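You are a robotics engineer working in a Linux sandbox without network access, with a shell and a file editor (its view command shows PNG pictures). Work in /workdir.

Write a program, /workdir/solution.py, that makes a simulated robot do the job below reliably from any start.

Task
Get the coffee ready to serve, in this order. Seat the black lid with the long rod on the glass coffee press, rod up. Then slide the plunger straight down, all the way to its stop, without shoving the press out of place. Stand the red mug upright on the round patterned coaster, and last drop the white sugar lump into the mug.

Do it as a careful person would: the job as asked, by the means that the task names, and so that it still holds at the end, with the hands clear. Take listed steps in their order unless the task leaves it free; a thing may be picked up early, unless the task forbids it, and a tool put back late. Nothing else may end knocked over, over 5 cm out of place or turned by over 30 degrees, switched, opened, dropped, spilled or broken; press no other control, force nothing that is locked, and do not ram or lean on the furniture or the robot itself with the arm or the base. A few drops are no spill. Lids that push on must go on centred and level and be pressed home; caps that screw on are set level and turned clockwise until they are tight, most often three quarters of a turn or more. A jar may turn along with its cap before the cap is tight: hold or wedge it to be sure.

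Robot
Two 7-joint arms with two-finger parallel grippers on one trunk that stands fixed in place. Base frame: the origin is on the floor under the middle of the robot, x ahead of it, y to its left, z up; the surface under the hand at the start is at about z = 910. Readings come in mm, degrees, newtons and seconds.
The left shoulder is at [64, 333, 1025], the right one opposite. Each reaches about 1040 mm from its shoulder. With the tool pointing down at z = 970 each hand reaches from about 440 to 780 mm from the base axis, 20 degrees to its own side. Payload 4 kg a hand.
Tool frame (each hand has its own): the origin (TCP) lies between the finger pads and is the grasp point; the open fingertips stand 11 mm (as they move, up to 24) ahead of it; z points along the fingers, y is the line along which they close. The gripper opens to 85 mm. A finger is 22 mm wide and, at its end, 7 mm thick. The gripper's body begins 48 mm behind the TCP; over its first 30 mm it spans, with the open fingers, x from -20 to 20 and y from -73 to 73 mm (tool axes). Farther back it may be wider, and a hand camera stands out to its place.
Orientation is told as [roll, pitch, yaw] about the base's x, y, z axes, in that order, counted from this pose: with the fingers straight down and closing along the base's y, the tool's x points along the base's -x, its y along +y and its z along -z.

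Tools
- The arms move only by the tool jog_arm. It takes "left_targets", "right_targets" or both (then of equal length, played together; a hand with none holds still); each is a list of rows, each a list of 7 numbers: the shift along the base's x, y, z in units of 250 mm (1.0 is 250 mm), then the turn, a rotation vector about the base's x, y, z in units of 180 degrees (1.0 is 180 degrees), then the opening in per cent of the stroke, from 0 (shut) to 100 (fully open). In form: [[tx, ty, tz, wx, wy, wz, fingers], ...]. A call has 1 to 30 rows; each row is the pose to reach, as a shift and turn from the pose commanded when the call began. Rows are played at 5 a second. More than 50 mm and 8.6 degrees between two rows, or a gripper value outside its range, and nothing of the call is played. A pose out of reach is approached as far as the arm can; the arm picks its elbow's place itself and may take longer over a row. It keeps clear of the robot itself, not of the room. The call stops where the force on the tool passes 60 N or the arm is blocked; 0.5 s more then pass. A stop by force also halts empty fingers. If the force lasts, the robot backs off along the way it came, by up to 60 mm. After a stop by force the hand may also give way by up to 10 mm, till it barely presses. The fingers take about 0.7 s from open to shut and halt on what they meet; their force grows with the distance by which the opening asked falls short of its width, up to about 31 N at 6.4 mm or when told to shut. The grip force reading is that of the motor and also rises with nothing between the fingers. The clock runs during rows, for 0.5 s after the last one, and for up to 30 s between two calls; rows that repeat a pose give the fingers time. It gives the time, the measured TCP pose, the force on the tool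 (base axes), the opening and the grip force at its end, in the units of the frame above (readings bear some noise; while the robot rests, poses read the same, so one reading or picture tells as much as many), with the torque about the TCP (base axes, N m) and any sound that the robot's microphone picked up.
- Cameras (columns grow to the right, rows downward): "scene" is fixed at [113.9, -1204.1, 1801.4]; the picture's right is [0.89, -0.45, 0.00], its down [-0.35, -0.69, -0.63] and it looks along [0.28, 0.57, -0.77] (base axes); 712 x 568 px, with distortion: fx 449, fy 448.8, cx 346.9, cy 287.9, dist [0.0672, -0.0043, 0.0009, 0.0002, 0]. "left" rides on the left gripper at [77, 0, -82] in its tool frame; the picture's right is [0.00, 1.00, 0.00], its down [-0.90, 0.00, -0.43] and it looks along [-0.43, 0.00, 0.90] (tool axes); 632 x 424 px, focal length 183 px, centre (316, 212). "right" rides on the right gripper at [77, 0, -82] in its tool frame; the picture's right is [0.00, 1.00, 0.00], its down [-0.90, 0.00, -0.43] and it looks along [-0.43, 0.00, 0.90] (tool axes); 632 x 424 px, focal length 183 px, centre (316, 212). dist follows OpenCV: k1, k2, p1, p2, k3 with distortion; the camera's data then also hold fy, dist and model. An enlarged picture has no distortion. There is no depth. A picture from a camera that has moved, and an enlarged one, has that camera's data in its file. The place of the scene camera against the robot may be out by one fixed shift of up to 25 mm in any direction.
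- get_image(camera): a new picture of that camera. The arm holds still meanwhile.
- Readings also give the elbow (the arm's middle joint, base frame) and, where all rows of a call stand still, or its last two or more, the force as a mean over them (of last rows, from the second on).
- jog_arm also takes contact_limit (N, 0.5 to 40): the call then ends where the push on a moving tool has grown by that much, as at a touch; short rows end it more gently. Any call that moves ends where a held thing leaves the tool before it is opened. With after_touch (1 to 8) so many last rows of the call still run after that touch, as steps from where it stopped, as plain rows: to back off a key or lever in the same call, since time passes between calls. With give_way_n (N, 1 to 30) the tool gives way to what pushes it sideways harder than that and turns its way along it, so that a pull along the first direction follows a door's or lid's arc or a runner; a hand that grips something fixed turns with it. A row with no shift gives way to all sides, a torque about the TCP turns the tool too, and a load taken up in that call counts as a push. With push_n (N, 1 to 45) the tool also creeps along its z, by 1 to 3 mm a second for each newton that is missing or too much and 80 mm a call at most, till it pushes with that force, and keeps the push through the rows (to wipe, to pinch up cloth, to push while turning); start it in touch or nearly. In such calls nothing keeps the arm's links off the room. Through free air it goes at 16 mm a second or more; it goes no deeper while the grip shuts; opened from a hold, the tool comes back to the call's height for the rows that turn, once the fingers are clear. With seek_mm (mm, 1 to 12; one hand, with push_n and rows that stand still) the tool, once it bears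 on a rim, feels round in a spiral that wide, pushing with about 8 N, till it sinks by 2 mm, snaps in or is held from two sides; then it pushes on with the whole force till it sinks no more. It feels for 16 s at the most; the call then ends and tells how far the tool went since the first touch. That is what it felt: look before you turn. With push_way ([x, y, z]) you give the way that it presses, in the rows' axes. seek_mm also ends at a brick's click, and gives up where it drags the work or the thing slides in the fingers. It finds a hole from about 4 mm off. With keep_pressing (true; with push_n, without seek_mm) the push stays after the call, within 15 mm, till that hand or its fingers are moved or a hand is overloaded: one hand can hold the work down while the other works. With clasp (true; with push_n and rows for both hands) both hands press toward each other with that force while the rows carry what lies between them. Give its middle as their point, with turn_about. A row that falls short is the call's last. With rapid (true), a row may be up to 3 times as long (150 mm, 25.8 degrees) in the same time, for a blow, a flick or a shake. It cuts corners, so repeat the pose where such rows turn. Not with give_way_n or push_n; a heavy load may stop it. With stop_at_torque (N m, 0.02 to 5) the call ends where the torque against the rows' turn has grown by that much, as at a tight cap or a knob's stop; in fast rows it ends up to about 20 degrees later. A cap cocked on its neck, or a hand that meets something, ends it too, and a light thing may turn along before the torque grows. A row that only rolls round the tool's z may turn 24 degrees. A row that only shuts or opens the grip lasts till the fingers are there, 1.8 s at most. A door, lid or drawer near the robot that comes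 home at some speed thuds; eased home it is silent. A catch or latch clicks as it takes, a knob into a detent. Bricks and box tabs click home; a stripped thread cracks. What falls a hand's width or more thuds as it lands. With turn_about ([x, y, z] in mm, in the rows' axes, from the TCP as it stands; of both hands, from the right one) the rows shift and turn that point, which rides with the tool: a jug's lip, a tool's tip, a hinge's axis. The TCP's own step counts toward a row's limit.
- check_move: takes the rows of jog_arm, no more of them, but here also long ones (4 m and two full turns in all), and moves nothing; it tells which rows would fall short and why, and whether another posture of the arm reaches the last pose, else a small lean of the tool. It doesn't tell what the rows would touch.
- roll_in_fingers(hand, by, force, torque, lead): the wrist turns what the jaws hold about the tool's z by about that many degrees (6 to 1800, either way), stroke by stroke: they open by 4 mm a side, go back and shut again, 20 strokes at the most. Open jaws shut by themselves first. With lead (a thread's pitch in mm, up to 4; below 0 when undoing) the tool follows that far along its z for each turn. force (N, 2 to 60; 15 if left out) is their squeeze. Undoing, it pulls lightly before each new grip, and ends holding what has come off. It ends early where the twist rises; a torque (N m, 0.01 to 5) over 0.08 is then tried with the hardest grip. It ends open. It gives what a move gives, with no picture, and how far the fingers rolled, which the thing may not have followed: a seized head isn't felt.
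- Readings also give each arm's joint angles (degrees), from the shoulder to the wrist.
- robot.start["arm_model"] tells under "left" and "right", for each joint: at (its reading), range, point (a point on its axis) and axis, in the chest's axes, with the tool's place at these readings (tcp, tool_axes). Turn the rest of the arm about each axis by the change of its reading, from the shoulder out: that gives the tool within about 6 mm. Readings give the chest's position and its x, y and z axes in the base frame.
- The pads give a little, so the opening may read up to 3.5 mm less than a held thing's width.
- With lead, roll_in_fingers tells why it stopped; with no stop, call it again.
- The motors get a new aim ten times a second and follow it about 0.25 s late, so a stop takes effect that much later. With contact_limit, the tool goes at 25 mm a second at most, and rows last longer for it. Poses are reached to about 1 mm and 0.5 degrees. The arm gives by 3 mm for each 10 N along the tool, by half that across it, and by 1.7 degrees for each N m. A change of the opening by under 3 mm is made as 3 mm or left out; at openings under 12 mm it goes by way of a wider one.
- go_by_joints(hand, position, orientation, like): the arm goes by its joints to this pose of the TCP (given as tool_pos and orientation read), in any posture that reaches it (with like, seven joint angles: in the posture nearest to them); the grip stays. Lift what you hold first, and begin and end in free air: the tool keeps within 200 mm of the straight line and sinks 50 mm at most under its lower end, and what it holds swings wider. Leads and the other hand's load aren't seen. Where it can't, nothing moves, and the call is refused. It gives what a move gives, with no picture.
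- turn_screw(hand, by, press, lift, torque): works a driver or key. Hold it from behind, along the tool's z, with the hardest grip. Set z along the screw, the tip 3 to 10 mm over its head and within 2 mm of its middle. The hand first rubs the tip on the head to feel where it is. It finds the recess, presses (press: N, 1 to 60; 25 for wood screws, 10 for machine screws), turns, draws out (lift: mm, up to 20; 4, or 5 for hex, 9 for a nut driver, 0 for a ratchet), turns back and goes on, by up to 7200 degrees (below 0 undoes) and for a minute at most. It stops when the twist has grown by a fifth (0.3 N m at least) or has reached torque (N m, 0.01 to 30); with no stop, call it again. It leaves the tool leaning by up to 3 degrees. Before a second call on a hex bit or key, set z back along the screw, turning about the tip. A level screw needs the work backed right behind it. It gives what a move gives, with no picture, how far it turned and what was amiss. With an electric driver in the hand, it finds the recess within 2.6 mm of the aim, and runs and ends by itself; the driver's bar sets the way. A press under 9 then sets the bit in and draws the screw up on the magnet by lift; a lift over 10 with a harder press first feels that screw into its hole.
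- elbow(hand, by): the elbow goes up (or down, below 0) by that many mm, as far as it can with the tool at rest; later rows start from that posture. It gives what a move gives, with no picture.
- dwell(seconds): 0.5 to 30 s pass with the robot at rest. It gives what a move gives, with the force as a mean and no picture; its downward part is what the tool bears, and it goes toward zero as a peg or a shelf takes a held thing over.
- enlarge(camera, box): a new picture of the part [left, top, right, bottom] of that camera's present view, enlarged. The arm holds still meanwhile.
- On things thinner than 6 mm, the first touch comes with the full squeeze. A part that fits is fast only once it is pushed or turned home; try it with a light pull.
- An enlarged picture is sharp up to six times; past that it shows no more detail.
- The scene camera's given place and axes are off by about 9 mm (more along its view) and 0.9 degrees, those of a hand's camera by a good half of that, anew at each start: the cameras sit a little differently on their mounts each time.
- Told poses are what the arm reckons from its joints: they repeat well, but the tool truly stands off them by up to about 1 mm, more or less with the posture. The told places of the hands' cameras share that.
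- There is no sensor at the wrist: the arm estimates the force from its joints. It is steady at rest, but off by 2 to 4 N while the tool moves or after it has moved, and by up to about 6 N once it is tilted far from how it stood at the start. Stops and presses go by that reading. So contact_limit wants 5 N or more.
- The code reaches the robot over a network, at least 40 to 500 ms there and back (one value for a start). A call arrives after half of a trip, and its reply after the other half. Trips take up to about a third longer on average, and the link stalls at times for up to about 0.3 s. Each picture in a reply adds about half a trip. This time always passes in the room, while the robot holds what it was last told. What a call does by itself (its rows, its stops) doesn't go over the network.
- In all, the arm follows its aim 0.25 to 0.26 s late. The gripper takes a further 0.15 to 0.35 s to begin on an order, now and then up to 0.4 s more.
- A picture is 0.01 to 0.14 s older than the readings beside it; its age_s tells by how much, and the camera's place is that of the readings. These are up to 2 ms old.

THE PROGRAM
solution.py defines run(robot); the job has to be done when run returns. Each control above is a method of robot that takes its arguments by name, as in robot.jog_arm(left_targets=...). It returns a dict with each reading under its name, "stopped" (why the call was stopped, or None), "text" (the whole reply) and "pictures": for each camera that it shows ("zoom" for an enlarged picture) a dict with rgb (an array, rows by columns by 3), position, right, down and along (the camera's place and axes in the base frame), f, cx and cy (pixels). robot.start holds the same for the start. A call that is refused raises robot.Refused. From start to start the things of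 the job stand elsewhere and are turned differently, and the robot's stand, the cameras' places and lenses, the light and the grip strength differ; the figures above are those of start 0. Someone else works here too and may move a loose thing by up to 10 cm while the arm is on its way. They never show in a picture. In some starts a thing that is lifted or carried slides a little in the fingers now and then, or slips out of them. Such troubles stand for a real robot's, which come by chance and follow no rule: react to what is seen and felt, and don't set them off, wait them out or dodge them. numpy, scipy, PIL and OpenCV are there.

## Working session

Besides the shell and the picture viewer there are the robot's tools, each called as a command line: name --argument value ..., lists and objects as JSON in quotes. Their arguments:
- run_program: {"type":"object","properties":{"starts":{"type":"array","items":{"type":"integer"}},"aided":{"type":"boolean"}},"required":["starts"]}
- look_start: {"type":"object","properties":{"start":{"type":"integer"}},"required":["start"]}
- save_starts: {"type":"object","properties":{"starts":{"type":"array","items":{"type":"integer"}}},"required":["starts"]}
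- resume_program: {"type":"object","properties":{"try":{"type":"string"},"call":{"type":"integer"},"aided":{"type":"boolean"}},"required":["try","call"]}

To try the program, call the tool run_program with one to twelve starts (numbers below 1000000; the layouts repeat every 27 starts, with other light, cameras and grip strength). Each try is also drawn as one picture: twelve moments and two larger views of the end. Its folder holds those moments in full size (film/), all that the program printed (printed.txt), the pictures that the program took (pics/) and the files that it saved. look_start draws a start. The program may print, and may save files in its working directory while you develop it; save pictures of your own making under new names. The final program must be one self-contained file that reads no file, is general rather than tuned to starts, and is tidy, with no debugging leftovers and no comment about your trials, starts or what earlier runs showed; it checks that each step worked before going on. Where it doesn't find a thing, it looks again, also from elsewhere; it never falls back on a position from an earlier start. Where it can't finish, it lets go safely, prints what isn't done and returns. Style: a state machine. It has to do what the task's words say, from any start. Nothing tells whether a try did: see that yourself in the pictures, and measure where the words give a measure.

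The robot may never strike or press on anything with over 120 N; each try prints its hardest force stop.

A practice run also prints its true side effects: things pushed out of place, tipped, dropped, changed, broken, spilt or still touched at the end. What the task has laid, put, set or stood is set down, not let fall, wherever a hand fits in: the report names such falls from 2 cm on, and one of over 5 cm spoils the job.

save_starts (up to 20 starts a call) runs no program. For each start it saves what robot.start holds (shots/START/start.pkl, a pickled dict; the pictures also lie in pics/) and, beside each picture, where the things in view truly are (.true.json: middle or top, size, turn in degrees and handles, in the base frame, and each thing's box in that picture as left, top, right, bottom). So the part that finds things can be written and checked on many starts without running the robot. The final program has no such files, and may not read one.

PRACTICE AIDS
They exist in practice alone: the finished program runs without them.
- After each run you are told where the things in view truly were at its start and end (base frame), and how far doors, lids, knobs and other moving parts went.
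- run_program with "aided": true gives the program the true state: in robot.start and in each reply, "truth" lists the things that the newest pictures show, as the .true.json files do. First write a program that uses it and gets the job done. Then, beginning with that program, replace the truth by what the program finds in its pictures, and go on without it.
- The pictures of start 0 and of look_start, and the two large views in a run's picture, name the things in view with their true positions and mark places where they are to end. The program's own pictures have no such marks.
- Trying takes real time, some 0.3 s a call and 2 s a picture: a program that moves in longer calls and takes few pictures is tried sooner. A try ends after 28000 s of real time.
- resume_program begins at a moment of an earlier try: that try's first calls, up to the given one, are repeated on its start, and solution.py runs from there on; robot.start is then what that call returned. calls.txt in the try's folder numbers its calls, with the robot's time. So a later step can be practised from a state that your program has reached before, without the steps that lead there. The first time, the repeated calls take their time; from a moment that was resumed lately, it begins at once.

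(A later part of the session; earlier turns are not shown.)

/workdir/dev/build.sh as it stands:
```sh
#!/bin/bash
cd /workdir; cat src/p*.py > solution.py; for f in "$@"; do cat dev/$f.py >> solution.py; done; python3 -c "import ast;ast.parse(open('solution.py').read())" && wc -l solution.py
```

View /workdir/view/b.png

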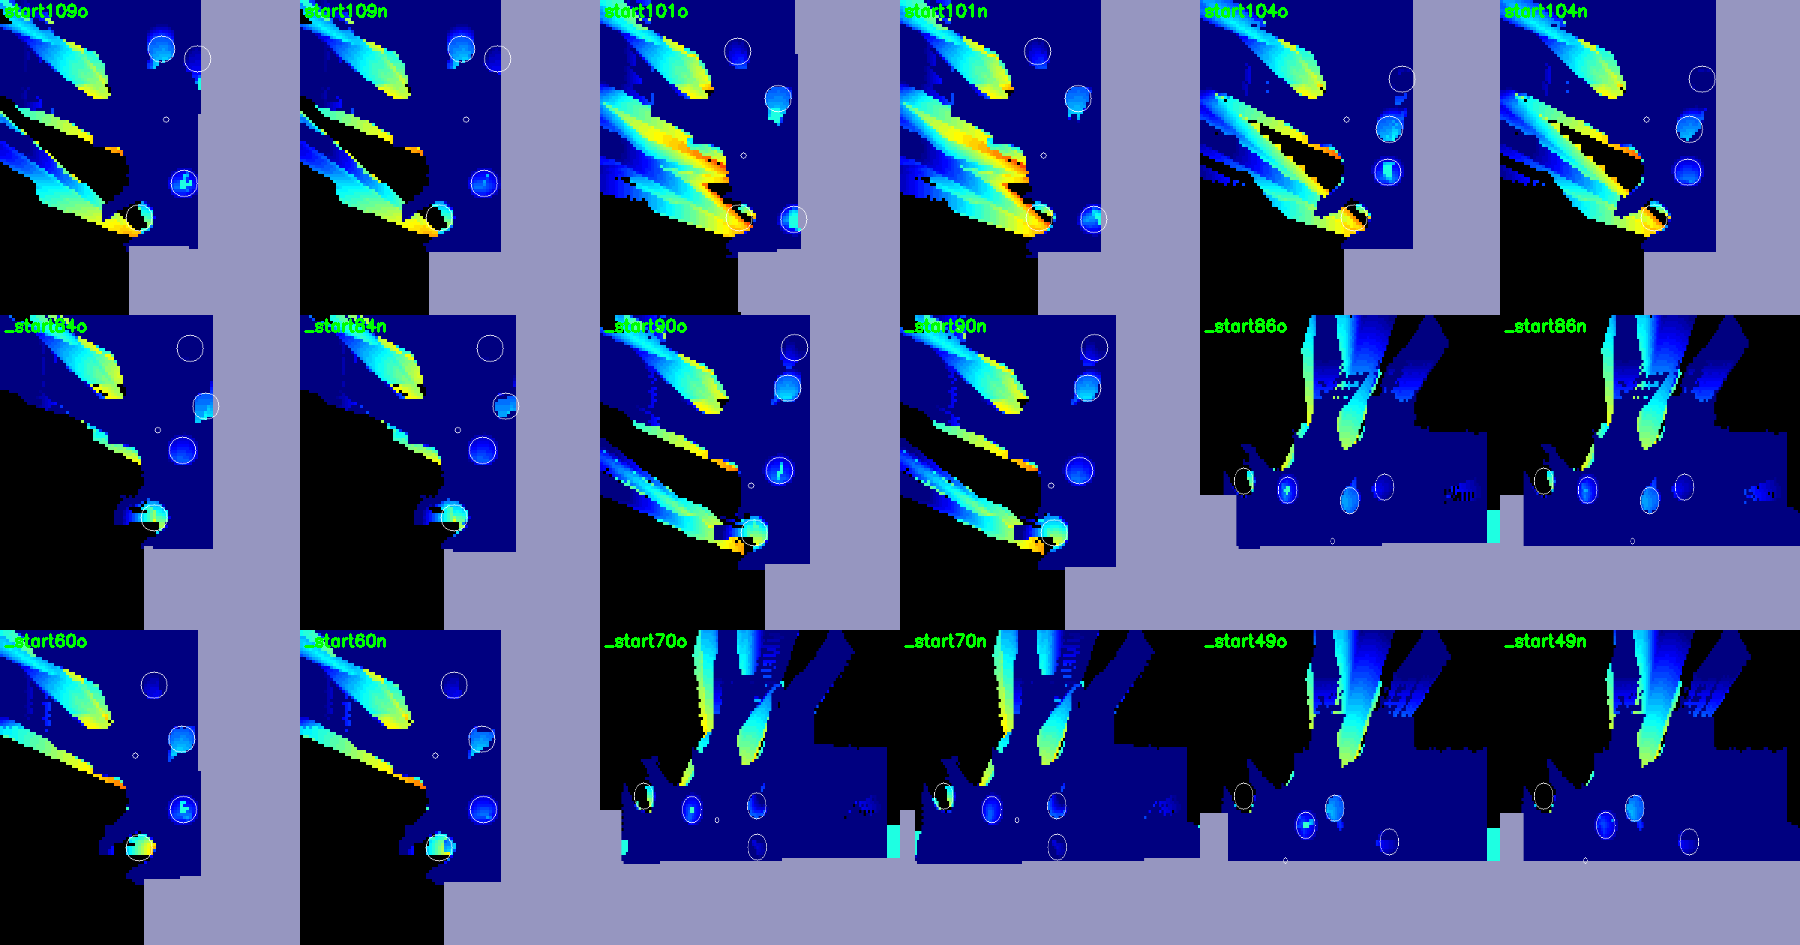

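```bash
cd /workdir && dev/build.sh harness
```

```text
1559 solution.py
```

run_program --starts '[110,111,112,113,114,115,116,117,118,119,120,121]' --aided true

```text
start 110: the program ran to its end; ended at 224 s after 137 calls; force stops 0; side effects: none; picture: runs/037_start110/film.png
truly, at the start (base frame, mm): cafetiere lid middle [373.0, -305.0, 930.0], turned 170.0 degrees; cafetiere middle [527.0, -271.0, 992.0], turned 60.0 degrees; cafetiere plunger middle [373.0, -305.0, 1002.0], slid to 0.5 (shut 0.0, open 130.0); mug middle [558.0, -694.0, 955.0], turned 168.0 degrees; coaster middle [519.0, -911.0, 913.0], turned 59.0 degrees; sugar lump middle [404.0, -719.0, 916.0], turned 62.0 degrees; pepper mill head middle [638.0, -242.0, 1144.0], turned to 0.0 degrees (shut 0.0, open 360.0); vinegar bottle middle [600.0, -502.0, 1042.0], turned -90.0 degrees; spice jar middle [600.0, -193.0, 952.0], turned -90.0 degrees; oil bottle middle [600.0, -427.0, 1005.0], turned -90.0 degrees; pepper mill middle [638.0, -242.0, 1012.0], turned -90.0 degrees; spice jar middle [630.0, -362.0, 975.0], turned -90.0 degrees; radio middle [780.0, -232.0, 1235.0], turned -90.0 degrees; recipe tin lid middle [785.0, -257.0, 1098.0], turned -90.0 degrees; sauce bottle middle [700.0, -487.0, 1020.0], turned -90.0 degrees
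truly, at the end (base frame, mm): cafetiere lid middle [514.0, -292.0, 1083.0], turned -174.0 degrees; cafetiere middle [527.0, -271.0, 992.0], turned 60.0 degrees; cafetiere plunger middle [514.0, -292.0, 1026.0], slid to 130.0 (shut 0.0, open 130.0); mug middle [503.0, -902.0, 961.0], turned 152.0 degrees; coaster middle [519.0, -911.0, 913.0], turned 59.0 degrees; sugar lump middle [530.0, -928.0, 928.0], turned 70.0 degrees; cooking spoon middle [676.0, -767.0, 1053.0], turned 92.0 degrees; cooking spoon middle [701.0, -764.0, 1049.0], turned 87.0 degrees; vinegar bottle middle [600.0, -502.0, 1042.0], turned -90.0 degrees; cooking spoon middle [715.0, -819.0, 1051.0], turned -90.0 degrees; utensil crock middle [700.0, -792.0, 995.0], turned -90.0 degrees; pan drawer middle [494.0, -712.0, 777.0], slid to 0.0 (shut 0.0, open 400.0); oil bottle middle [600.0, -427.0, 1005.0], turned -90.0 degrees; sauce bottle middle [700.0, -487.0, 1020.0], turned -90.0 degrees
truly, parts that move: cafetiere plunger slides from 0 (shut) to 130 (open) mm: 0.5 at the start, 0.4 to 130 on the way, 130 at the end; pepper mill head turns from 0 (shut) to 360 (open) degrees: 0 at the start, 0 to 0 on the way, 0 at the end; pan drawer slides from 0 (shut) to 400 (open) mm: 0 at the start, 0 to 0 on the way, 0 at the end; narrow drawer slides from 0 (shut) to 400 (open) mm: 0 at the start, 0 to 0 on the way, 0 at the end; radio tuning knob turns from 0 (shut) to 180 (open) degrees: 0 at the start, 0 to 0 on the way, 0 at the end; radio volume knob turns from 0 (shut) to 140 (open) degrees: 0 at the start, 0 to 0 on the way, 0 at the end; baking drawer slides from 0 (shut) to 400 (open) mm: 0 at the start, 0 to 0 on the way, 0 at the end
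The coffee is ready.

start 111: the program ran to its end; ended at 320 s after 164 calls; force stops 0; side effects: none; picture: runs/037_start111/film.png
truly, at the start (base frame, mm): cafetiere lid middle [617.0, 368.0, 930.0], turned 168.0 degrees; cafetiere middle [371.0, 477.0, 992.0], turned 150.0 degrees; cafetiere plunger middle [617.0, 368.0, 1002.0], slid to 0.5 (shut 0.0, open 130.0); mug middle [763.0, 273.0, 955.0], turned -94.0 degrees; coaster middle [957.0, 343.0, 913.0], turned 130.0 degrees; sugar lump middle [685.0, 451.0, 916.0], turned 179.0 degrees; pepper mill head middle [342.0, 588.0, 1144.0], turned to 0.0 degrees (shut 0.0, open 360.0); pepper mill middle [342.0, 588.0, 1012.0], turned 0.0 degrees; radio tuning knob middle [363.0, 686.0, 1206.0], turned to 0.0 degrees (shut 0.0, open 180.0); radio volume knob middle [301.0, 686.0, 1206.0], turned to 0.0 degrees (shut 0.0, open 140.0); spice jar middle [293.0, 550.0, 952.0], turned 0.0 degrees; spice jar middle [462.0, 580.0, 975.0], turned 0.0 degrees; radio middle [332.0, 730.0, 1235.0], turned 0.0 degrees; oil bottle middle [527.0, 550.0, 1005.0], turned 0.0 degrees; recipe tin lid middle [357.0, 735.0, 1098.0], turned 0.0 degrees; vinegar bottle middle [602.0, 550.0, 1042.0], turned 0.0 degrees
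truly, at the end (base frame, mm): cafetiere lid middle [391.0, 465.0, 1083.0], turned -94.0 degrees; cafetiere middle [371.0, 477.0, 992.0], turned 150.0 degrees; cafetiere plunger middle [391.0, 465.0, 1026.0], slid to 130.0 (shut 0.0, open 130.0); mug middle [939.0, 335.0, 961.0], turned -154.0 degrees; coaster middle [957.0, 343.0, 913.0], turned 130.0 degrees; sugar lump middle [956.0, 358.0, 928.0], turned 162.0 degrees; vinegar bottle middle [602.0, 550.0, 1042.0], turned 0.0 degrees; cooking spoon middle [867.0, 626.0, 1053.0], turned -178.0 degrees; cooking spoon middle [865.0, 651.0, 1049.0], turned 177.0 degrees; oil bottle middle [527.0, 550.0, 1005.0], turned 0.0 degrees; sauce bottle middle [587.0, 650.0, 1020.0], turned 0.0 degrees; cooking spoon middle [919.0, 665.0, 1051.0], turned 0.0 degrees; utensil crock middle [892.0, 650.0, 995.0], turned 0.0 degrees; spice jar middle [462.0, 580.0, 975.0], turned 0.0 degrees; pan drawer middle [812.0, 444.0, 777.0], slid to 0.0 (shut 0.0, open 400.0); ale flagon middle [669.0, 728.0, 1049.0], turned -12.0 degrees
truly, parts that move: cafetiere plunger slides from 0 (shut) to 130 (open) mm: 0.5 at the start, 0.3 to 130 on the way, 130 at the end; pepper mill head turns from 0 (shut) to 360 (open) degrees: 0 at the start, 0 to 0 on the way, 0 at the end; radio tuning knob turns from 0 (shut) to 180 (open) degrees: 0 at the start, 0 to 0 on the way, 0 at the end; radio volume knob turns from 0 (shut) to 140 (open) degrees: 0 at the start, 0 to 0 on the way, 0 at the end; pan drawer slides from 0 (shut) to 400 (open) mm: 0 at the start, 0 to 0 on the way, 0 at the end; narrow drawer slides from 0 (shut) to 400 (open) mm: 0 at the start, 0 to 0 on the way, 0 at the end
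Could not pick up the sugar: the fingers shut to 0 mm, not on the sugar
The coffee is ready.

start 112: the program ran to its end; ended at 307 s after 150 calls; force stops 0; side effects: none; picture: runs/037_start112/film.png
truly, at the start (base frame, mm): cafetiere lid middle [478.0, 376.0, 930.0], turned 90.0 degrees; cafetiere middle [321.0, 477.0, 992.0], turned 150.0 degrees; cafetiere plunger middle [478.0, 376.0, 1002.0], slid to 0.5 (shut 0.0, open 130.0); mug middle [730.0, 408.0, 955.0], turned 65.0 degrees; coaster middle [1014.0, 434.0, 913.0], turned 60.0 degrees; sugar lump middle [554.0, 484.0, 916.0], turned 147.0 degrees; pepper mill head middle [292.0, 588.0, 1144.0], turned to 0.0 degrees (shut 0.0, open 360.0); radio tuning knob middle [313.0, 686.0, 1206.0], turned to 0.0 degrees (shut 0.0, open 180.0); radio volume knob middle [251.0, 686.0, 1206.0], turned to 0.0 degrees (shut 0.0, open 140.0); pepper mill middle [292.0, 588.0, 1012.0], turned 0.0 degrees; radio middle [282.0, 730.0, 1235.0], turned 0.0 degrees; spice jar middle [243.0, 550.0, 952.0], turned 0.0 degrees; spice jar middle [412.0, 580.0, 975.0], turned 0.0 degrees; recipe tin lid middle [307.0, 735.0, 1098.0], turned 0.0 degrees; oil bottle middle [477.0, 550.0, 1005.0], turned 0.0 degrees; vinegar bottle middle [552.0, 550.0, 1042.0], turned 0.0 degrees
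truly, at the end (base frame, mm): cafetiere lid middle [343.0, 464.0, 1083.0], turned 146.0 degrees; cafetiere middle [321.0, 477.0, 992.0], turned 150.0 degrees; cafetiere plunger middle [343.0, 464.0, 1026.0], slid to 130.0 (shut 0.0, open 130.0); mug middle [1026.0, 451.0, 961.0], turned 54.0 degrees; coaster middle [1014.0, 434.0, 913.0], turned 60.0 degrees; sugar lump middle [1032.0, 448.0, 928.0], turned -105.0 degrees; cooking spoon middle [817.0, 627.0, 1053.0], turned -178.0 degrees; cooking spoon middle [814.0, 652.0, 1049.0], turned 177.0 degrees; cooking spoon middle [869.0, 666.0, 1051.0], turned 0.0 degrees; utensil crock middle [842.0, 650.0, 995.0], turned 0.0 degrees; vinegar bottle middle [552.0, 550.0, 1042.0], turned 0.0 degrees; sauce bottle middle [537.0, 650.0, 1020.0], turned 0.0 degrees; oil bottle middle [477.0, 550.0, 1005.0], turned 0.0 degrees; ale flagon middle [619.0, 729.0, 1049.0], turned -12.0 degrees; pan drawer middle [762.0, 444.0, 777.0], slid to 0.0 (shut 0.0, open 400.0)
truly, parts that move: cafetiere plunger slides from 0 (shut) to 130 (open) mm: 0.5 at the start, 0.4 to 130 on the way, 130 at the end; pepper mill head turns from 0 (shut) to 360 (open) degrees: 0 at the start, 0 to 0 on the way, 0 at the end; radio tuning knob turns from 0 (shut) to 180 (open) degrees: 0 at the start, 0 to 0 on the way, 0 at the end; radio volume knob turns from 0 (shut) to 140 (open) degrees: 0 at the start, 0 to 0 on the way, 0 at the end; pan drawer slides from 0 (shut) to 400 (open) mm: 0 at the start, 0 to 0 on the way, 0 at the end; narrow drawer slides from 0 (shut) to 400 (open) mm: 0 at the start, 0 to 0 on the way, 0 at the end; baking drawer slides from 0 (shut) to 400 (open) mm: 0 at the start, 0 to 0 on the way, 0 at the end; beef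 stock drawer slides from 0 (shut) to 98 (open) mm: 0 at the start, 0 to 0 on the way, 0 at the end
The coffee is ready.

start 113: the program ran to its end; ended at 219 s after 131 calls; force stops 0; side effects: none; picture: runs/037_start113/film.png
truly, at the start (base frame, mm): cafetiere lid middle [486.0, -498.0, 930.0], turned 13.0 degrees; cafetiere middle [527.0, -271.0, 992.0], turned 60.0 degrees; cafetiere plunger middle [486.0, -498.0, 1002.0], slid to 0.5 (shut 0.0, open 130.0); mug middle [469.0, -793.0, 955.0], turned -20.0 degrees; coaster middle [494.0, -950.0, 913.0], turned 96.0 degrees; sugar lump middle [314.0, -706.0, 916.0], turned -61.0 degrees; pepper mill head middle [638.0, -242.0, 1144.0], turned to 0.0 degrees (shut 0.0, open 360.0); oil bottle middle [600.0, -427.0, 1005.0], turned -90.0 degrees; spice jar middle [600.0, -193.0, 952.0], turned -90.0 degrees; vinegar bottle middle [600.0, -502.0, 1042.0], turned -90.0 degrees; radio volume knob middle [736.0, -201.0, 1206.0], turned to 0.0 degrees (shut 0.0, open 140.0); pepper mill middle [638.0, -242.0, 1012.0], turned -90.0 degrees; spice jar middle [630.0, -362.0, 975.0], turned -90.0 degrees; radio tuning knob middle [736.0, -263.0, 1206.0], turned to 0.0 degrees (shut 0.0, open 180.0)
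truly, at the end (base frame, mm): cafetiere lid middle [516.0, -293.0, 1083.0], turned 59.0 degrees; cafetiere middle [527.0, -271.0, 992.0], turned 60.0 degrees; cafetiere plunger middle [516.0, -293.0, 1026.0], slid to 130.0 (shut 0.0, open 130.0); mug middle [510.0, -960.0, 961.0], turned -29.0 degrees; coaster middle [494.0, -950.0, 913.0], turned 96.0 degrees; sugar lump middle [498.0, -959.0, 930.0], turned -30.0 degrees; cooking spoon middle [676.0, -767.0, 1053.0], turned 92.0 degrees; cooking spoon middle [701.0, -764.0, 1049.0], turned 87.0 degrees; cooking spoon middle [715.0, -819.0, 1051.0], turned -90.0 degrees; vinegar bottle middle [600.0, -502.0, 1042.0], turned -90.0 degrees; utensil crock middle [700.0, -792.0, 995.0], turned -90.0 degrees; pan drawer middle [494.0, -712.0, 777.0], slid to 0.0 (shut 0.0, open 400.0)
truly, parts that move: cafetiere plunger slides from 0 (shut) to 130 (open) mm: 0.5 at the start, 0.5 to 130 on the way, 130 at the end; pepper mill head turns from 0 (shut) to 360 (open) degrees: 0 at the start, 0 to 0 on the way, 0 at the end; radio volume knob turns from 0 (shut) to 140 (open) degrees: 0 at the start, 0 to 0 on the way, 0 at the end; radio tuning knob turns from 0 (shut) to 180 (open) degrees: 0 at the start, 0 to 0 on the way, 0 at the end; pan drawer slides from 0 (shut) to 400 (open) mm: 0 at the start, 0 to 0 on the way, 0 at the end; narrow drawer slides from 0 (shut) to 400 (open) mm: 0 at the start, 0 to 0 on the way, 0 at the end; nutmeg drawer slides from 0 (shut) to 98 (open) mm: 0 at the start, 0 to 0 on the way, 0 at the end; sugar drawer slides from 0 (shut) to 98 (open) mm: 0 at the start, 0 to 0 on the way, 0 at the end
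The coffee is ready.

start 114: the program ran to its end; ended at 357 s after 195 calls; force stops 0; side effects: none; picture: runs/037_start114/film.png
truly, at the start (base frame, mm): cafetiere lid middle [471.0, 367.0, 930.0], turned 57.0 degrees; cafetiere middle [321.0, 527.0, 992.0], turned 150.0 degrees; cafetiere plunger middle [471.0, 367.0, 1002.0], slid to 0.5 (shut 0.0, open 130.0); mug middle [689.0, 383.0, 955.0], turned 145.0 degrees; coaster middle [885.0, 464.0, 913.0], turned 101.0 degrees; sugar lump middle [651.0, 526.0, 916.0], turned -132.0 degrees; pepper mill head middle [292.0, 638.0, 1144.0], turned to 0.0 degrees (shut 0.0, open 360.0); pepper mill middle [292.0, 638.0, 1012.0], turned 0.0 degrees; radio tuning knob middle [313.0, 736.0, 1206.0], turned to 0.0 degrees (shut 0.0, open 180.0); radio volume knob middle [251.0, 736.0, 1206.0], turned to 0.0 degrees (shut 0.0, open 140.0); spice jar middle [243.0, 600.0, 952.0], turned 0.0 degrees; spice jar middle [412.0, 630.0, 975.0], turned 0.0 degrees; oil bottle middle [477.0, 600.0, 1005.0], turned 0.0 degrees; radio middle [282.0, 780.0, 1235.0], turned 0.0 degrees; vinegar bottle middle [552.0, 600.0, 1042.0], turned 0.0 degrees; recipe tin lid middle [307.0, 785.0, 1098.0], turned 0.0 degrees
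truly, at the end (base frame, mm): cafetiere lid middle [342.0, 516.0, 1083.0], turned 148.0 degrees; cafetiere middle [321.0, 527.0, 992.0], turned 150.0 degrees; cafetiere plunger middle [342.0, 516.0, 1026.0], slid to 130.0 (shut 0.0, open 130.0); mug middle [869.0, 471.0, 961.0], turned 158.0 degrees; coaster middle [885.0, 464.0, 913.0], turned 101.0 degrees; sugar lump middle [888.0, 440.0, 928.0], turned -159.0 degrees; vinegar bottle middle [552.0, 600.0, 1042.0], turned 0.0 degrees; cooking spoon middle [817.0, 676.0, 1053.0], turned -178.0 degrees; cooking spoon middle [815.0, 701.0, 1049.0], turned 177.0 degrees; oil bottle middle [477.0, 600.0, 1005.0], turned 0.0 degrees; sauce bottle middle [537.0, 700.0, 1020.0], turned 0.0 degrees; utensil crock middle [842.0, 700.0, 995.0], turned 0.0 degrees; spice jar middle [412.0, 630.0, 975.0], turned 0.0 degrees; cooking spoon middle [869.0, 715.0, 1051.0], turned 0.0 degrees; ale flagon middle [619.0, 778.0, 1049.0], turned -12.0 degrees; pan drawer middle [762.0, 494.0, 777.0], slid to 0.0 (shut 0.0, open 400.0)
truly, parts that move: cafetiere plunger slides from 0 (shut) to 130 (open) mm: 0.5 at the start, 0.3 to 130 on the way, 130 at the end; pepper mill head turns from 0 (shut) to 360 (open) degrees: 0 at the start, 0 to 0 on the way, 0 at the end; radio tuning knob turns from 0 (shut) to 180 (open) degrees: 0 at the start, 0 to 0 on the way, 0 at the end; radio volume knob turns from 0 (shut) to 140 (open) degrees: 0 at the start, 0 to 0 on the way, 0 at the end; pan drawer slides from 0 (shut) to 400 (open) mm: 0 at the start, 0 to 0 on the way, 0 at the end; narrow drawer slides from 0 (shut) to 400 (open) mm: 0 at the start, 0 to 0 on the way, 0 at the end
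Could not seat the lid on the press: the lid has shifted in the fingers
Could not pick up the mug: the mug is not between the fingers
The coffee is ready.

start 115: the program ran to its end; ended at 250 s after 146 calls; force stops 0; side effects: none; picture: runs/037_start115/film.png
truly, at the start (base frame, mm): cafetiere lid middle [571.0, 371.0, 930.0], turned -73.0 degrees; cafetiere middle [321.0, 477.0, 992.0], turned 150.0 degrees; cafetiere plunger middle [571.0, 371.0, 1002.0], slid to 0.5 (shut 0.0, open 130.0); mug middle [747.0, 485.0, 955.0], turned -91.0 degrees; coaster middle [960.0, 401.0, 913.0], turned -26.0 degrees; sugar lump middle [838.0, 267.0, 916.0], turned -97.0 degrees; pepper mill head middle [292.0, 588.0, 1144.0], turned to 0.0 degrees (shut 0.0, open 360.0); radio tuning knob middle [313.0, 686.0, 1206.0], turned to 0.0 degrees (shut 0.0, open 180.0); pepper mill middle [292.0, 588.0, 1012.0], turned 0.0 degrees; radio volume knob middle [251.0, 686.0, 1206.0], turned to 0.0 degrees (shut 0.0, open 140.0); spice jar middle [243.0, 550.0, 952.0], turned 0.0 degrees; spice jar middle [412.0, 580.0, 975.0], turned 0.0 degrees; radio middle [282.0, 730.0, 1235.0], turned 0.0 degrees; oil bottle middle [477.0, 550.0, 1005.0], turned 0.0 degrees; recipe tin lid middle [307.0, 735.0, 1098.0], turned 0.0 degrees; vinegar bottle middle [552.0, 550.0, 1042.0], turned 0.0 degrees
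truly, at the end (base frame, mm): cafetiere lid middle [342.0, 465.0, 1083.0], turned 25.0 degrees; cafetiere middle [321.0, 477.0, 992.0], turned 150.0 degrees; cafetiere plunger middle [342.0, 465.0, 1026.0], slid to 130.0 (shut 0.0, open 130.0); mug middle [943.0, 388.0, 961.0], turned -149.0 degrees; coaster middle [960.0, 401.0, 913.0], turned -26.0 degrees; sugar lump middle [949.0, 409.0, 928.0], turned 125.0 degrees; cooking spoon middle [817.0, 627.0, 1053.0], turned -178.0 degrees; cooking spoon middle [814.0, 652.0, 1049.0], turned 177.0 degrees; vinegar bottle middle [552.0, 550.0, 1042.0], turned 0.0 degrees; cooking spoon middle [869.0, 666.0, 1051.0], turned 0.0 degrees; utensil crock middle [842.0, 650.0, 995.0], turned 0.0 degrees; oil bottle middle [477.0, 550.0, 1005.0], turned 0.0 degrees; sauce bottle middle [537.0, 650.0, 1020.0], turned 0.0 degrees; ale flagon middle [619.0, 729.0, 1049.0], turned -12.0 degrees; pan drawer middle [762.0, 444.0, 777.0], slid to 0.0 (shut 0.0, open 400.0)
truly, parts that move: cafetiere plunger slides from 0 (shut) to 130 (open) mm: 0.5 at the start, 0.4 to 130 on the way, 130 at the end; pepper mill head turns from 0 (shut) to 360 (open) degrees: 0 at the start, 0 to 0 on the way, 0 at the end; radio tuning knob turns from 0 (shut) to 180 (open) degrees: 0 at the start, 0 to 0 on the way, 0 at the end; radio volume knob turns from 0 (shut) to 140 (open) degrees: 0 at the start, 0 to 0 on the way, 0 at the end; pan drawer slides from 0 (shut) to 400 (open) mm: 0 at the start, 0 to 0 on the way, 0 at the end; narrow drawer slides from 0 (shut) to 400 (open) mm: 0 at the start, 0 to 0 on the way, 0 at the end; baking drawer slides from 0 (shut) to 400 (open) mm: 0 at the start, 0 to 0 on the way, 0 at the end
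The coffee is ready.

start 116: the program ran to its end; ended at 242 s after 141 calls; force stops 0; side effects: none; picture: runs/037_start116/film.png
truly, at the start (base frame, mm): cafetiere lid middle [417.0, -527.0, 930.0], turned 127.0 degrees; cafetiere middle [527.0, -271.0, 992.0], turned 60.0 degrees; cafetiere plunger middle [417.0, -527.0, 1002.0], slid to 0.5 (shut 0.0, open 130.0); mug middle [552.0, -853.0, 955.0], turned -57.0 degrees; coaster middle [399.0, -906.0, 913.0], turned 59.0 degrees; sugar lump middle [405.0, -645.0, 916.0], turned 120.0 degrees; pepper mill head middle [638.0, -242.0, 1144.0], turned to 0.0 degrees (shut 0.0, open 360.0); vinegar bottle middle [600.0, -502.0, 1042.0], turned -90.0 degrees; oil bottle middle [600.0, -427.0, 1005.0], turned -90.0 degrees; spice jar middle [600.0, -193.0, 952.0], turned -90.0 degrees; pepper mill middle [638.0, -242.0, 1012.0], turned -90.0 degrees; radio volume knob middle [736.0, -201.0, 1206.0], turned to 0.0 degrees (shut 0.0, open 140.0); spice jar middle [630.0, -362.0, 975.0], turned -90.0 degrees; radio tuning knob middle [736.0, -263.0, 1206.0], turned to 0.0 degrees (shut 0.0, open 180.0); sauce bottle middle [700.0, -487.0, 1020.0], turned -90.0 degrees
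truly, at the end (base frame, mm): cafetiere lid middle [516.0, -293.0, 1083.0], turned -179.0 degrees; cafetiere middle [527.0, -271.0, 992.0], turned 60.0 degrees; cafetiere plunger middle [516.0, -293.0, 1026.0], slid to 130.0 (shut 0.0, open 130.0); mug middle [405.0, -924.0, 961.0], turned -71.0 degrees; coaster middle [399.0, -906.0, 913.0], turned 59.0 degrees; sugar lump middle [400.0, -909.0, 928.0], turned 121.0 degrees; cooking spoon middle [676.0, -767.0, 1053.0], turned 92.0 degrees; vinegar bottle middle [600.0, -502.0, 1042.0], turned -90.0 degrees; cooking spoon middle [701.0, -764.0, 1049.0], turned 87.0 degrees
truly, parts that move: cafetiere plunger slides from 0 (shut) to 130 (open) mm: 0.5 at the start, 0.5 to 130 on the way, 130 at the end; pepper mill head turns from 0 (shut) to 360 (open) degrees: 0 at the start, 0 to 0 on the way, 0 at the end; radio volume knob turns from 0 (shut) to 140 (open) degrees: 0 at the start, 0 to 0 on the way, 0 at the end; radio tuning knob turns from 0 (shut) to 180 (open) degrees: 0 at the start, 0 to 0 on the way, 0 at the end; pan drawer slides from 0 (shut) to 400 (open) mm: 0 at the start, 0 to 0 on the way, 0 at the end; narrow drawer slides from 0 (shut) to 400 (open) mm: 0 at the start, 0 to 0 on the way, 0 at the end
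The coffee is ready.

start 117: the program ran to its end; ended at 287 s after 163 calls; force stops 0; side effects: none; picture: runs/037_start117/film.png
truly, at the start (base frame, mm): cafetiere lid middle [550.0, 378.0, 930.0], turned -28.0 degrees; cafetiere middle [321.0, 477.0, 992.0], turned 150.0 degrees; cafetiere plunger middle [550.0, 378.0, 1002.0], slid to 0.5 (shut 0.0, open 130.0); mug middle [811.0, 365.0, 955.0], turned 134.0 degrees; coaster middle [960.0, 328.0, 913.0], turned -27.0 degrees; sugar lump middle [500.0, 475.0, 916.0], turned 81.0 degrees; pepper mill head middle [292.0, 588.0, 1144.0], turned to 0.0 degrees (shut 0.0, open 360.0); radio volume knob middle [251.0, 686.0, 1206.0], turned to 0.0 degrees (shut 0.0, open 140.0); radio tuning knob middle [313.0, 686.0, 1206.0], turned to 0.0 degrees (shut 0.0, open 180.0); pepper mill middle [292.0, 588.0, 1012.0], turned 0.0 degrees; spice jar middle [243.0, 550.0, 952.0], turned 0.0 degrees; radio middle [282.0, 730.0, 1235.0], turned 0.0 degrees; spice jar middle [412.0, 580.0, 975.0], turned 0.0 degrees; oil bottle middle [477.0, 550.0, 1005.0], turned 0.0 degrees; recipe tin lid middle [307.0, 735.0, 1098.0], turned 0.0 degrees; vinegar bottle middle [552.0, 550.0, 1042.0], turned 0.0 degrees
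truly, at the end (base frame, mm): cafetiere lid middle [343.0, 465.0, 1083.0], turned 56.0 degrees; cafetiere middle [321.0, 477.0, 992.0], turned 150.0 degrees; cafetiere plunger middle [343.0, 465.0, 1026.0], slid to 130.0 (shut 0.0, open 130.0); mug middle [943.0, 338.0, 961.0], turned 144.0 degrees; coaster middle [960.0, 328.0, 913.0], turned -27.0 degrees; sugar lump middle [960.0, 325.0, 928.0], turned -4.0 degrees; cooking spoon middle [817.0, 626.0, 1053.0], turned -178.0 degrees; vinegar bottle middle [552.0, 550.0, 1042.0], turned 0.0 degrees; cooking spoon middle [815.0, 651.0, 1049.0], turned 177.0 degrees; cooking spoon middle [869.0, 665.0, 1051.0], turned 0.0 degrees; oil bottle middle [477.0, 550.0, 1005.0], turned 0.0 degrees; utensil crock middle [842.0, 650.0, 995.0], turned 0.0 degrees; sauce bottle middle [537.0, 650.0, 1020.0], turned 0.0 degrees; pan drawer middle [762.0, 444.0, 777.0], slid to 0.0 (shut 0.0, open 400.0); ale flagon middle [619.0, 728.0, 1049.0], turned -12.0 degrees
truly, parts that move: cafetiere plunger slides from 0 (shut) to 130 (open) mm: 0.5 at the start, 0.5 to 130 on the way, 130 at the end; pepper mill head turns from 0 (shut) to 360 (open) degrees: 0 at the start, 0 to 0 on the way, 0 at the end; radio volume knob turns from 0 (shut) to 140 (open) degrees: 0 at the start, 0 to 0 on the way, 0 at the end; radio tuning knob turns from 0 (shut) to 180 (open) degrees: 0 at the start, 0 to 0 on the way, 0 at the end; pan drawer slides from 0 (shut) to 400 (open) mm: 0 at the start, 0 to 0 on the way, 0 at the end; narrow drawer slides from 0 (shut) to 400 (open) mm: 0 at the start, 0 to 0 on the way, 0 at the end; baking drawer slides from 0 (shut) to 400 (open) mm: 0 at the start, 0 to 0 on the way, 0 at the end
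The coffee is ready.

start 118: the program ran to its end; ended at 249 s after 149 calls; force stops 0; side effects: none; picture: runs/037_start118/film.png
truly, at the start (base frame, mm): cafetiere lid middle [332.0, -368.0, 930.0], turned 100.0 degrees; cafetiere middle [527.0, -271.0, 992.0], turned 60.0 degrees; cafetiere plunger middle [332.0, -368.0, 1002.0], slid to 0.5 (shut 0.0, open 130.0); mug middle [347.0, -562.0, 955.0], turned -3.0 degrees; coaster middle [523.0, -932.0, 913.0], turned 44.0 degrees; sugar lump middle [357.0, -711.0, 916.0], turned -82.0 degrees; pepper mill head middle [638.0, -242.0, 1144.0], turned to 0.0 degrees (shut 0.0, open 360.0); vinegar bottle middle [600.0, -502.0, 1042.0], turned -90.0 degrees; oil bottle middle [600.0, -427.0, 1005.0], turned -90.0 degrees; spice jar middle [600.0, -193.0, 952.0], turned -90.0 degrees; pepper mill middle [638.0, -242.0, 1012.0], turned -90.0 degrees; spice jar middle [630.0, -362.0, 975.0], turned -90.0 degrees; radio volume knob middle [736.0, -201.0, 1206.0], turned to 0.0 degrees (shut 0.0, open 140.0); radio tuning knob middle [736.0, -263.0, 1206.0], turned to 0.0 degrees (shut 0.0, open 180.0); sauce bottle middle [700.0, -487.0, 1020.0], turned -90.0 degrees; radio middle [780.0, -232.0, 1235.0], turned -90.0 degrees
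truly, at the end (base frame, mm): cafetiere lid middle [515.0, -292.0, 1083.0], turned 92.0 degrees; cafetiere middle [527.0, -271.0, 992.0], turned 60.0 degrees; cafetiere plunger middle [515.0, -292.0, 1026.0], slid to 130.0 (shut 0.0, open 130.0); mug middle [541.0, -937.0, 961.0], turned -15.0 degrees; coaster middle [523.0, -932.0, 913.0], turned 44.0 degrees; sugar lump middle [538.0, -941.0, 928.0], turned -40.0 degrees; cooking spoon middle [676.0, -767.0, 1053.0], turned 92.0 degrees; cooking spoon middle [701.0, -765.0, 1049.0], turned 87.0 degrees; cooking spoon middle [715.0, -819.0, 1051.0], turned -90.0 degrees; vinegar bottle middle [600.0, -502.0, 1042.0], turned -90.0 degrees; utensil crock middle [700.0, -792.0, 995.0], turned -90.0 degrees; pan drawer middle [494.0, -712.0, 777.0], slid to 0.0 (shut 0.0, open 400.0); oil bottle middle [600.0, -427.0, 1005.0], turned -90.0 degrees; sauce bottle middle [700.0, -487.0, 1020.0], turned -90.0 degrees
truly, parts that move: cafetiere plunger slides from 0 (shut) to 130 (open) mm: 0.5 at the start, 0.5 to 130 on the way, 130 at the end; pepper mill head turns from 0 (shut) to 360 (open) degrees: 0 at the start, 0 to 0 on the way, 0 at the end; radio volume knob turns from 0 (shut) to 140 (open) degrees: 0 at the start, 0 to 0 on the way, 0 at the end; radio tuning knob turns from 0 (shut) to 180 (open) degrees: 0 at the start, 0 to 0 on the way, 0 at the end; pan drawer slides from 0 (shut) to 400 (open) mm: 0 at the start, 0 to 0 on the way, 0 at the end; narrow drawer slides from 0 (shut) to 400 (open) mm: 0 at the start, 0 to 0 on the way, 0 at the end
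Could not pick up the sugar: the fingers shut to 0 mm, not on the sugar
The coffee is ready.

start 119: the program ran to its end; ended at 317 s after 186 calls; force stops 0; side effects: none; picture: runs/037_start119/film.png
truly, at the start (base frame, mm): cafetiere lid middle [403.0, -629.0, 930.0], turned -139.0 degrees; cafetiere middle [527.0, -271.0, 992.0], turned 60.0 degrees; cafetiere plunger middle [403.0, -629.0, 1002.0], slid to 0.5 (shut 0.0, open 130.0); mug middle [557.0, -681.0, 955.0], turned 170.0 degrees; coaster middle [528.0, -866.0, 913.0], turned -170.0 degrees; sugar lump middle [584.0, -573.0, 916.0], turned 141.0 degrees; pepper mill head middle [638.0, -242.0, 1144.0], turned to 0.0 degrees (shut 0.0, open 360.0); vinegar bottle middle [600.0, -502.0, 1042.0], turned -90.0 degrees; oil bottle middle [600.0, -427.0, 1005.0], turned -90.0 degrees; radio volume knob middle [736.0, -201.0, 1206.0], turned to 0.0 degrees (shut 0.0, open 140.0); spice jar middle [600.0, -193.0, 952.0], turned -90.0 degrees; spice jar middle [630.0, -362.0, 975.0], turned -90.0 degrees; pepper mill middle [638.0, -242.0, 1012.0], turned -90.0 degrees; radio tuning knob middle [736.0, -263.0, 1206.0], turned to 0.0 degrees (shut 0.0, open 180.0); radio middle [780.0, -232.0, 1235.0], turned -90.0 degrees; sauce bottle middle [700.0, -487.0, 1020.0], turned -90.0 degrees
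truly, at the end (base frame, mm): cafetiere lid middle [515.0, -293.0, 1083.0], turned -75.0 degrees; cafetiere middle [527.0, -271.0, 992.0], turned 60.0 degrees; cafetiere plunger middle [515.0, -293.0, 1026.0], slid to 130.0 (shut 0.0, open 130.0); mug middle [512.0, -859.0, 961.0], turned 157.0 degrees; coaster middle [528.0, -866.0, 913.0], turned -170.0 degrees; sugar lump middle [520.0, -883.0, 928.0], turned -95.0 degrees; cooking spoon middle [676.0, -767.0, 1053.0], turned 92.0 degrees; cooking spoon middle [701.0, -764.0, 1049.0], turned 87.0 degrees; vinegar bottle middle [600.0, -502.0, 1042.0], turned -90.0 degrees; cooking spoon middle [715.0, -819.0, 1051.0], turned -90.0 degrees; utensil crock middle [700.0, -792.0, 995.0], turned -90.0 degrees; oil bottle middle [600.0, -427.0, 1005.0], turned -90.0 degrees; sauce bottle middle [700.0, -487.0, 1020.0], turned -90.0 degrees
truly, parts that move: cafetiere plunger slides from 0 (shut) to 130 (open) mm: 0.5 at the start, 0.5 to 130 on the way, 130 at the end; pepper mill head turns from 0 (shut) to 360 (open) degrees: 0 at the start, 0 to 0 on the way, 0 at the end; radio volume knob turns from 0 (shut) to 140 (open) degrees: 0 at the start, 0 to 0 on the way, 0 at the end; radio tuning knob turns from 0 (shut) to 180 (open) degrees: 0 at the start, 0 to 0 on the way, 0 at the end; pan drawer slides from 0 (shut) to 400 (open) mm: 0 at the start, 0 to 0 on the way, 0 at the end; narrow drawer slides from 0 (shut) to 400 (open) mm: 0 at the start, 0 to 0 on the way, 0 at the end
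Could not seat the lid on the press: the lid has shifted in the fingers
The coffee is ready.

start 120: the program ran to its end; ended at 237 s after 141 calls; force stops 0; side effects: none; picture: runs/037_start120/film.png
truly, at the start (base frame, mm): cafetiere lid middle [360.0, -265.0, 930.0], turned -119.0 degrees; cafetiere middle [527.0, -271.0, 992.0], turned 60.0 degrees; cafetiere plunger middle [360.0, -265.0, 1002.0], slid to 0.5 (shut 0.0, open 130.0); mug middle [501.0, -671.0, 955.0], turned 160.0 degrees; coaster middle [616.0, -977.0, 913.0], turned 108.0 degrees; sugar lump middle [301.0, -550.0, 916.0], turned -26.0 degrees; pepper mill head middle [638.0, -242.0, 1144.0], turned to 0.0 degrees (shut 0.0, open 360.0); radio volume knob middle [736.0, -201.0, 1206.0], turned to 0.0 degrees (shut 0.0, open 140.0); spice jar middle [600.0, -193.0, 952.0], turned -90.0 degrees; pepper mill middle [638.0, -242.0, 1012.0], turned -90.0 degrees; radio tuning knob middle [736.0, -263.0, 1206.0], turned to 0.0 degrees (shut 0.0, open 180.0); radio middle [780.0, -232.0, 1235.0], turned -90.0 degrees; oil bottle middle [600.0, -427.0, 1005.0], turned -90.0 degrees; vinegar bottle middle [600.0, -502.0, 1042.0], turned -90.0 degrees; recipe tin lid middle [785.0, -257.0, 1098.0], turned -90.0 degrees; spice jar middle [630.0, -362.0, 975.0], turned -90.0 degrees
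truly, at the end (base frame, mm): cafetiere lid middle [516.0, -291.0, 1083.0], turned -99.0 degrees; cafetiere middle [527.0, -271.0, 992.0], turned 60.0 degrees; cafetiere plunger middle [516.0, -291.0, 1026.0], slid to 130.0 (shut 0.0, open 130.0); mug middle [600.0, -968.0, 961.0], turned 148.0 degrees; coaster middle [616.0, -977.0, 913.0], turned 108.0 degrees; sugar lump middle [616.0, -989.0, 930.0], turned -31.0 degrees; cooking spoon middle [676.0, -767.0, 1053.0], turned 92.0 degrees; cooking spoon middle [701.0, -764.0, 1049.0], turned 87.0 degrees; cooking spoon middle [715.0, -819.0, 1051.0], turned -90.0 degrees; utensil crock middle [700.0, -792.0, 995.0], turned -90.0 degrees; vinegar bottle middle [600.0, -502.0, 1042.0], turned -90.0 degrees; ale flagon middle [778.0, -569.0, 1049.0], turned -102.0 degrees; sauce bottle middle [700.0, -487.0, 1020.0], turned -90.0 degrees; oil bottle middle [600.0, -427.0, 1005.0], turned -90.0 degrees
truly, parts that move: cafetiere plunger slides from 0 (shut) to 130 (open) mm: 0.5 at the start, 0.5 to 130 on the way, 130 at the end; pepper mill head turns from 0 (shut) to 360 (open) degrees: 0 at the start, 0 to 0 on the way, 0 at the end; radio volume knob turns from 0 (shut) to 140 (open) degrees: 0 at the start, 0 to 0 on the way, 0 at the end; radio tuning knob turns from 0 (shut) to 180 (open) degrees: 0 at the start, 0 to 0 on the way, 0 at the end; pan drawer slides from 0 (shut) to 400 (open) mm: 0 at the start, 0 to 0 on the way, 0 at the end; beef stock drawer slides from 0 (shut) to 98 (open) mm: 0 at the start, 0 to 0 on the way, 0 at the end; sugar drawer slides from 0 (shut) to 98 (open) mm: 0 at the start, 0 to 0 on the way, 0 at the end; veg stock drawer slides from 0 (shut) to 98 (open) mm: 0 at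 the start, 0 to 0 on the way, 0 at the end
The coffee is ready.

start 121: the program ran to its end; ended at 268 s after 159 calls; force stops 0; side effects: none; picture: runs/037_start121/film.png
truly, at the start (base frame, mm): cafetiere lid middle [331.0, -710.0, 930.0], turned 89.0 degrees; cafetiere middle [527.0, -271.0, 992.0], turned 60.0 degrees; cafetiere plunger middle [331.0, -710.0, 1002.0], slid to 0.5 (shut 0.0, open 130.0); mug middle [314.0, -857.0, 955.0], turned 82.0 degrees; coaster middle [542.0, -901.0, 913.0], turned 161.0 degrees; sugar lump middle [361.0, -500.0, 916.0], turned 76.0 degrees; vinegar bottle middle [600.0, -502.0, 1042.0], turned -90.0 degrees; oil bottle middle [600.0, -427.0, 1005.0], turned -90.0 degrees; pepper mill head middle [638.0, -242.0, 1144.0], turned to 0.0 degrees (shut 0.0, open 360.0); spice jar middle [630.0, -362.0, 975.0], turned -90.0 degrees; spice jar middle [600.0, -193.0, 952.0], turned -90.0 degrees; pepper mill middle [638.0, -242.0, 1012.0], turned -90.0 degrees; radio volume knob middle [736.0, -201.0, 1206.0], turned to 0.0 degrees (shut 0.0, open 140.0); radio tuning knob middle [736.0, -263.0, 1206.0], turned to 0.0 degrees (shut 0.0, open 180.0); sauce bottle middle [700.0, -487.0, 1020.0], turned -90.0 degrees; radio middle [780.0, -232.0, 1235.0], turned -90.0 degrees
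truly, at the end (base frame, mm): cafetiere lid middle [516.0, -292.0, 1083.0], turned 169.0 degrees; cafetiere middle [527.0, -271.0, 992.0], turned 60.0 degrees; cafetiere plunger middle [516.0, -292.0, 1026.0], slid to 130.0 (shut 0.0, open 130.0); mug middle [539.0, -882.0, 961.0], turned 98.0 degrees; coaster middle [542.0, -901.0, 913.0], turned 161.0 degrees; sugar lump middle [552.0, -913.0, 928.0], turned 37.0 degrees; cooking spoon middle [676.0, -767.0, 1053.0], turned 92.0 degrees; cooking spoon middle [701.0, -765.0, 1049.0], turned 87.0 degrees; vinegar bottle middle [600.0, -502.0, 1042.0], turned -90.0 degrees; cooking spoon middle [715.0, -819.0, 1051.0], turned -90.0 degrees; utensil crock middle [700.0, -792.0, 995.0], turned -90.0 degrees; oil bottle middle [600.0, -427.0, 1005.0], turned -90.0 degrees; pan drawer middle [494.0, -712.0, 777.0], slid to 0.0 (shut 0.0, open 400.0); sauce bottle middle [700.0, -487.0, 1020.0], turned -90.0 degrees; ale flagon middle [778.0, -569.0, 1049.0], turned -102.0 degrees
truly, parts that move: cafetiere plunger slides from 0 (shut) to 130 (open) mm: 0.5 at the start, 0.4 to 130 on the way, 130 at the end; pepper mill head turns from 0 (shut) to 360 (open) degrees: 0 at the start, 0 to 0 on the way, 0 at the end; radio volume knob turns from 0 (shut) to 140 (open) degrees: 0 at the start, 0 to 0 on the way, 0 at the end; radio tuning knob turns from 0 (shut) to 180 (open) degrees: 0 at the start, 0 to 0 on the way, 0 at the end; pan drawer slides from 0 (shut) to 400 (open) mm: 0 at the start, 0 to 0 on the way, 0 at the end; narrow drawer slides from 0 (shut) to 400 (open) mm: 0 at the start, 0 to 0 on the way, 0 at the end
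The coffee is ready.
```

```bash
cd /workdir && for s in 111 118; do echo "#### $s"; awk '/== pick_sugar/{p=1} p' runs/037_start$s/log.txt | grep -v route | cut -c1-150 | head -32; done
```

```text
#### 111
220 == pick_sugar
224     jog [ 721.3  384.4 1030.7] F [1. 2. 1.] w 85.0 q [  6  31  11  76   5  46 -21]  
226     jog [ 654.7  428.  1033.9] F [0. 0. 0.] w 85.0 q [ 10  28  19  79   7  55 -38]  
228     go_ [ 654.9  427.9 1033.2] F [-1.  1.  1.] w 85.0 q [  4  27   8  78  14  55 -43]  
228 pic 37 [ 654.9  427.9 1033.2   40.7   24.9] f183 q1.00
228 pic 38 [ 654.9  427.9 1033.2   40.7   24.9] f1076 q1.00
228 measure sugar True [685.4 450.9 910. ] err [ 0.4 -0.1]
232     jog [ 654.8  427.7 1033.2] F [-1.  1.  1.] w 42.3 q [  4  27   8  78  14  55 -43]  
234     jog [ 669.7  439.8 1019.8] F [-0.  1. -0.] w 42.3 q [-10  33  -2  67   4  65 -12]  
236     jog [ 683.5  451.3 1006.2] F [0. 1. 0.] w 42.3 q [-15  45  -8  48   4  83  11]  
236 pic 39 [ 683.5  451.3 1006.2   -1.7    5.2] f183 q1.00
236 pic 40 [ 683.5  451.3 1006.2   -1.7    5.2] f931 q1.00
236 measure sugar True [685.9 450.9 910. ] err [ 0.9 -0.1]
236 TRUTH moved sugar [685. 451. 916.] -> [780. 473. 916.]
240     jog [683.5 451.  981.5] F [-1. -0.  1.] w 42.3 q [-15  45  -8  52   4  79  11]  
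244     jog [684.1 451.  937.4] F [0. 1. 2.] w 42.3 q [-15  46  -7  57   4  72  11] 8 
246     jog [683.8 451.1 937. ] F [0. 1. 2.] w 0.0 q [-15  46  -7  57   4  72  11]  
246 SETBACK the fingers shut to 0 mm, not on the sugar
246 == recover
248     jog [684.3 450.9 967. ] F [-0.  1.  2.] w 0.0 q [-15  45  -7  53   4  76  11]  
250     jog [684.4 451.  966.8] F [-0.  1.  2.] w 42.3 q [-15  45  -7  53   4  76  11]  
253     jog [ 684.3  450.5 1067.1] F [-0.  1.  1.] w 42.3 q [-14  46  -7  35   4  95  11]  
253 == pick_sugar
256     jog [ 684.2  450.5 1066.8] F [-0.  1.  1.] w 85.0 q [-14  46  -7  35   4  95  11]  
258     jog [ 671.2  439.1 1050.7] F [-1.  2.  2.] w 85.0 q [-10  33  -2  62   4  70 -12]  
261     jog [ 658.9  428.2 1033.5] F [-1.  2.  1.] w 85.0 q [  4  28   9  78  14  55 -44]  
261 pic 41 [ 658.9  428.2 1033.5   41.1   25.3] f183 q1.00
261 pic 42 [ 658.9  428.2 1033.5   41.1   25.3] f1079 q1.00
261 pic 43 [ 658.9  428.2 1033.5   41.1   25.3] f1089 q1.00
261 measure sugar True [779.1 473.1 910. ] err [-0.9  0.1]
266     jog [ 658.9  428.1 1033.4] F [-1.  2.  1.] w 42.3 q [  4  28   9  78  14  55 -44]  
268     jog [ 715.6  450.8 1020.4] F [-0.  0.  1.] w 42.3 q [ -7  36   0  66   7  58 -20]  
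#### 118
172 == pick_sugar
175     jog [ 336.5 -682.5 1033.1] F [-2.  0.  1.] w 85.2 q [-50   4   2 110   0  40   0]  
175 pic 37 [ 336.5 -682.5 1033.1  -52.    25.1] f183 q0.93
175 pic 38 [ 336.5 -682.5 1033.1  -52.    25.1] f1046 q0.93
175 measure sugar True [ 357.4 -711.2  910. ] err [ 0.4 -0.2]
179     jog [ 336.6 -682.7 1033. ] F [-2.  0.  1.] w 42.0 q [-50   4   2 110   0  40   0]  
181     jog [ 356.5 -706.2 1007.3] F [-2.  1.  0.] w 42.0 q [-41  17   8  96   7  55 -38]  
181 pic 39 [ 356.5 -706.2 1007.3  -82.    14.8] f183 q0.93
181 pic 40 [ 356.5 -706.2 1007.3  -82.    14.8] f911 q0.93
181 measure sugar True [ 356.9 -711.7  910. ] err [-0.1 -0.7]
184     jog [ 356.2 -706.8  982.8] F [-1.  1.  2.] w 42.0 q [-41  18   8  99   7  51 -38]  
184 TRUTH moved sugar [ 357. -711.  916.] -> [ 364. -767.  916.]
187     jog [ 355.9 -706.9  937.9] F [-2.  0.  1.] w 42.0 q [-42  21   6 104   8  43 -40] 8 
189     jog [ 355.9 -707.   938.1] F [-2.  1.  1.] w 0.0 q [-42  21   6 104   8  43 -40]  
189 SETBACK the fingers shut to 0 mm, not on the sugar
189 == recover
190     jog [ 355.9 -706.6  967.9] F [-2. -0.  0.] w 0.0 q [-42  19   6 101   8  48 -39]  
193     jog [ 356.2 -706.4  967.7] F [-2.  1.  0.] w 42.4 q [-42  19   6 100   8  48 -39]  
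196     jog [ 356.1 -706.2 1067.7] F [-1.  0. -0.] w 42.4 q [-41  14   7  88   7  66 -36]  
196 == pick_sugar
198     jog [ 356.1 -706.2 1067.6] F [-1.  1. -0.] w 85.2 q [-41  14   7  88   7  66 -36]  
201     jog [ 335.1 -683.8 1033.9] F [-1.  0.  0.] w 85.2 q [-49   4   4 110   0  41   0]  
201 pic 41 [ 335.1 -683.8 1033.9  -52.6   25. ] f183 q0.93
201 pic 42 [ 335.1 -683.8 1033.9  -52.6   25. ] f1046 q0.93
201 pic 43 [ 335.1 -683.8 1033.9  -52.6   25. ] f1076 q0.93
201 measure sugar True [ 364.2 -767.1  910. ] err [ 0.2 -0.1]
205     jog [ 335.3 -683.8 1033.8] F [-1.  0.  0.] w 42.0 q [-49   4   4 110   0  41   0]  
207     jog [ 363.6 -762.3 1007.7] F [-2.  1.  1.] w 42.0 q [-45  22   8  88   4  56 -29]  
207 pic 44 [ 363.6 -762.3 1007.7  -79.7   15.1] f183 q0.93
207 pic 45 [ 363.6 -762.3 1007.7  -79.7   15.1] f922 q0.93
207 measure sugar True [ 363.7 -768.1  910. ] err [-0.3 -1.1]
210     jog [ 362.7 -763.5  982.7] F [-1.  0.  2.] w 42.0 q [-45  24   8  91   4  52 -29]  
```

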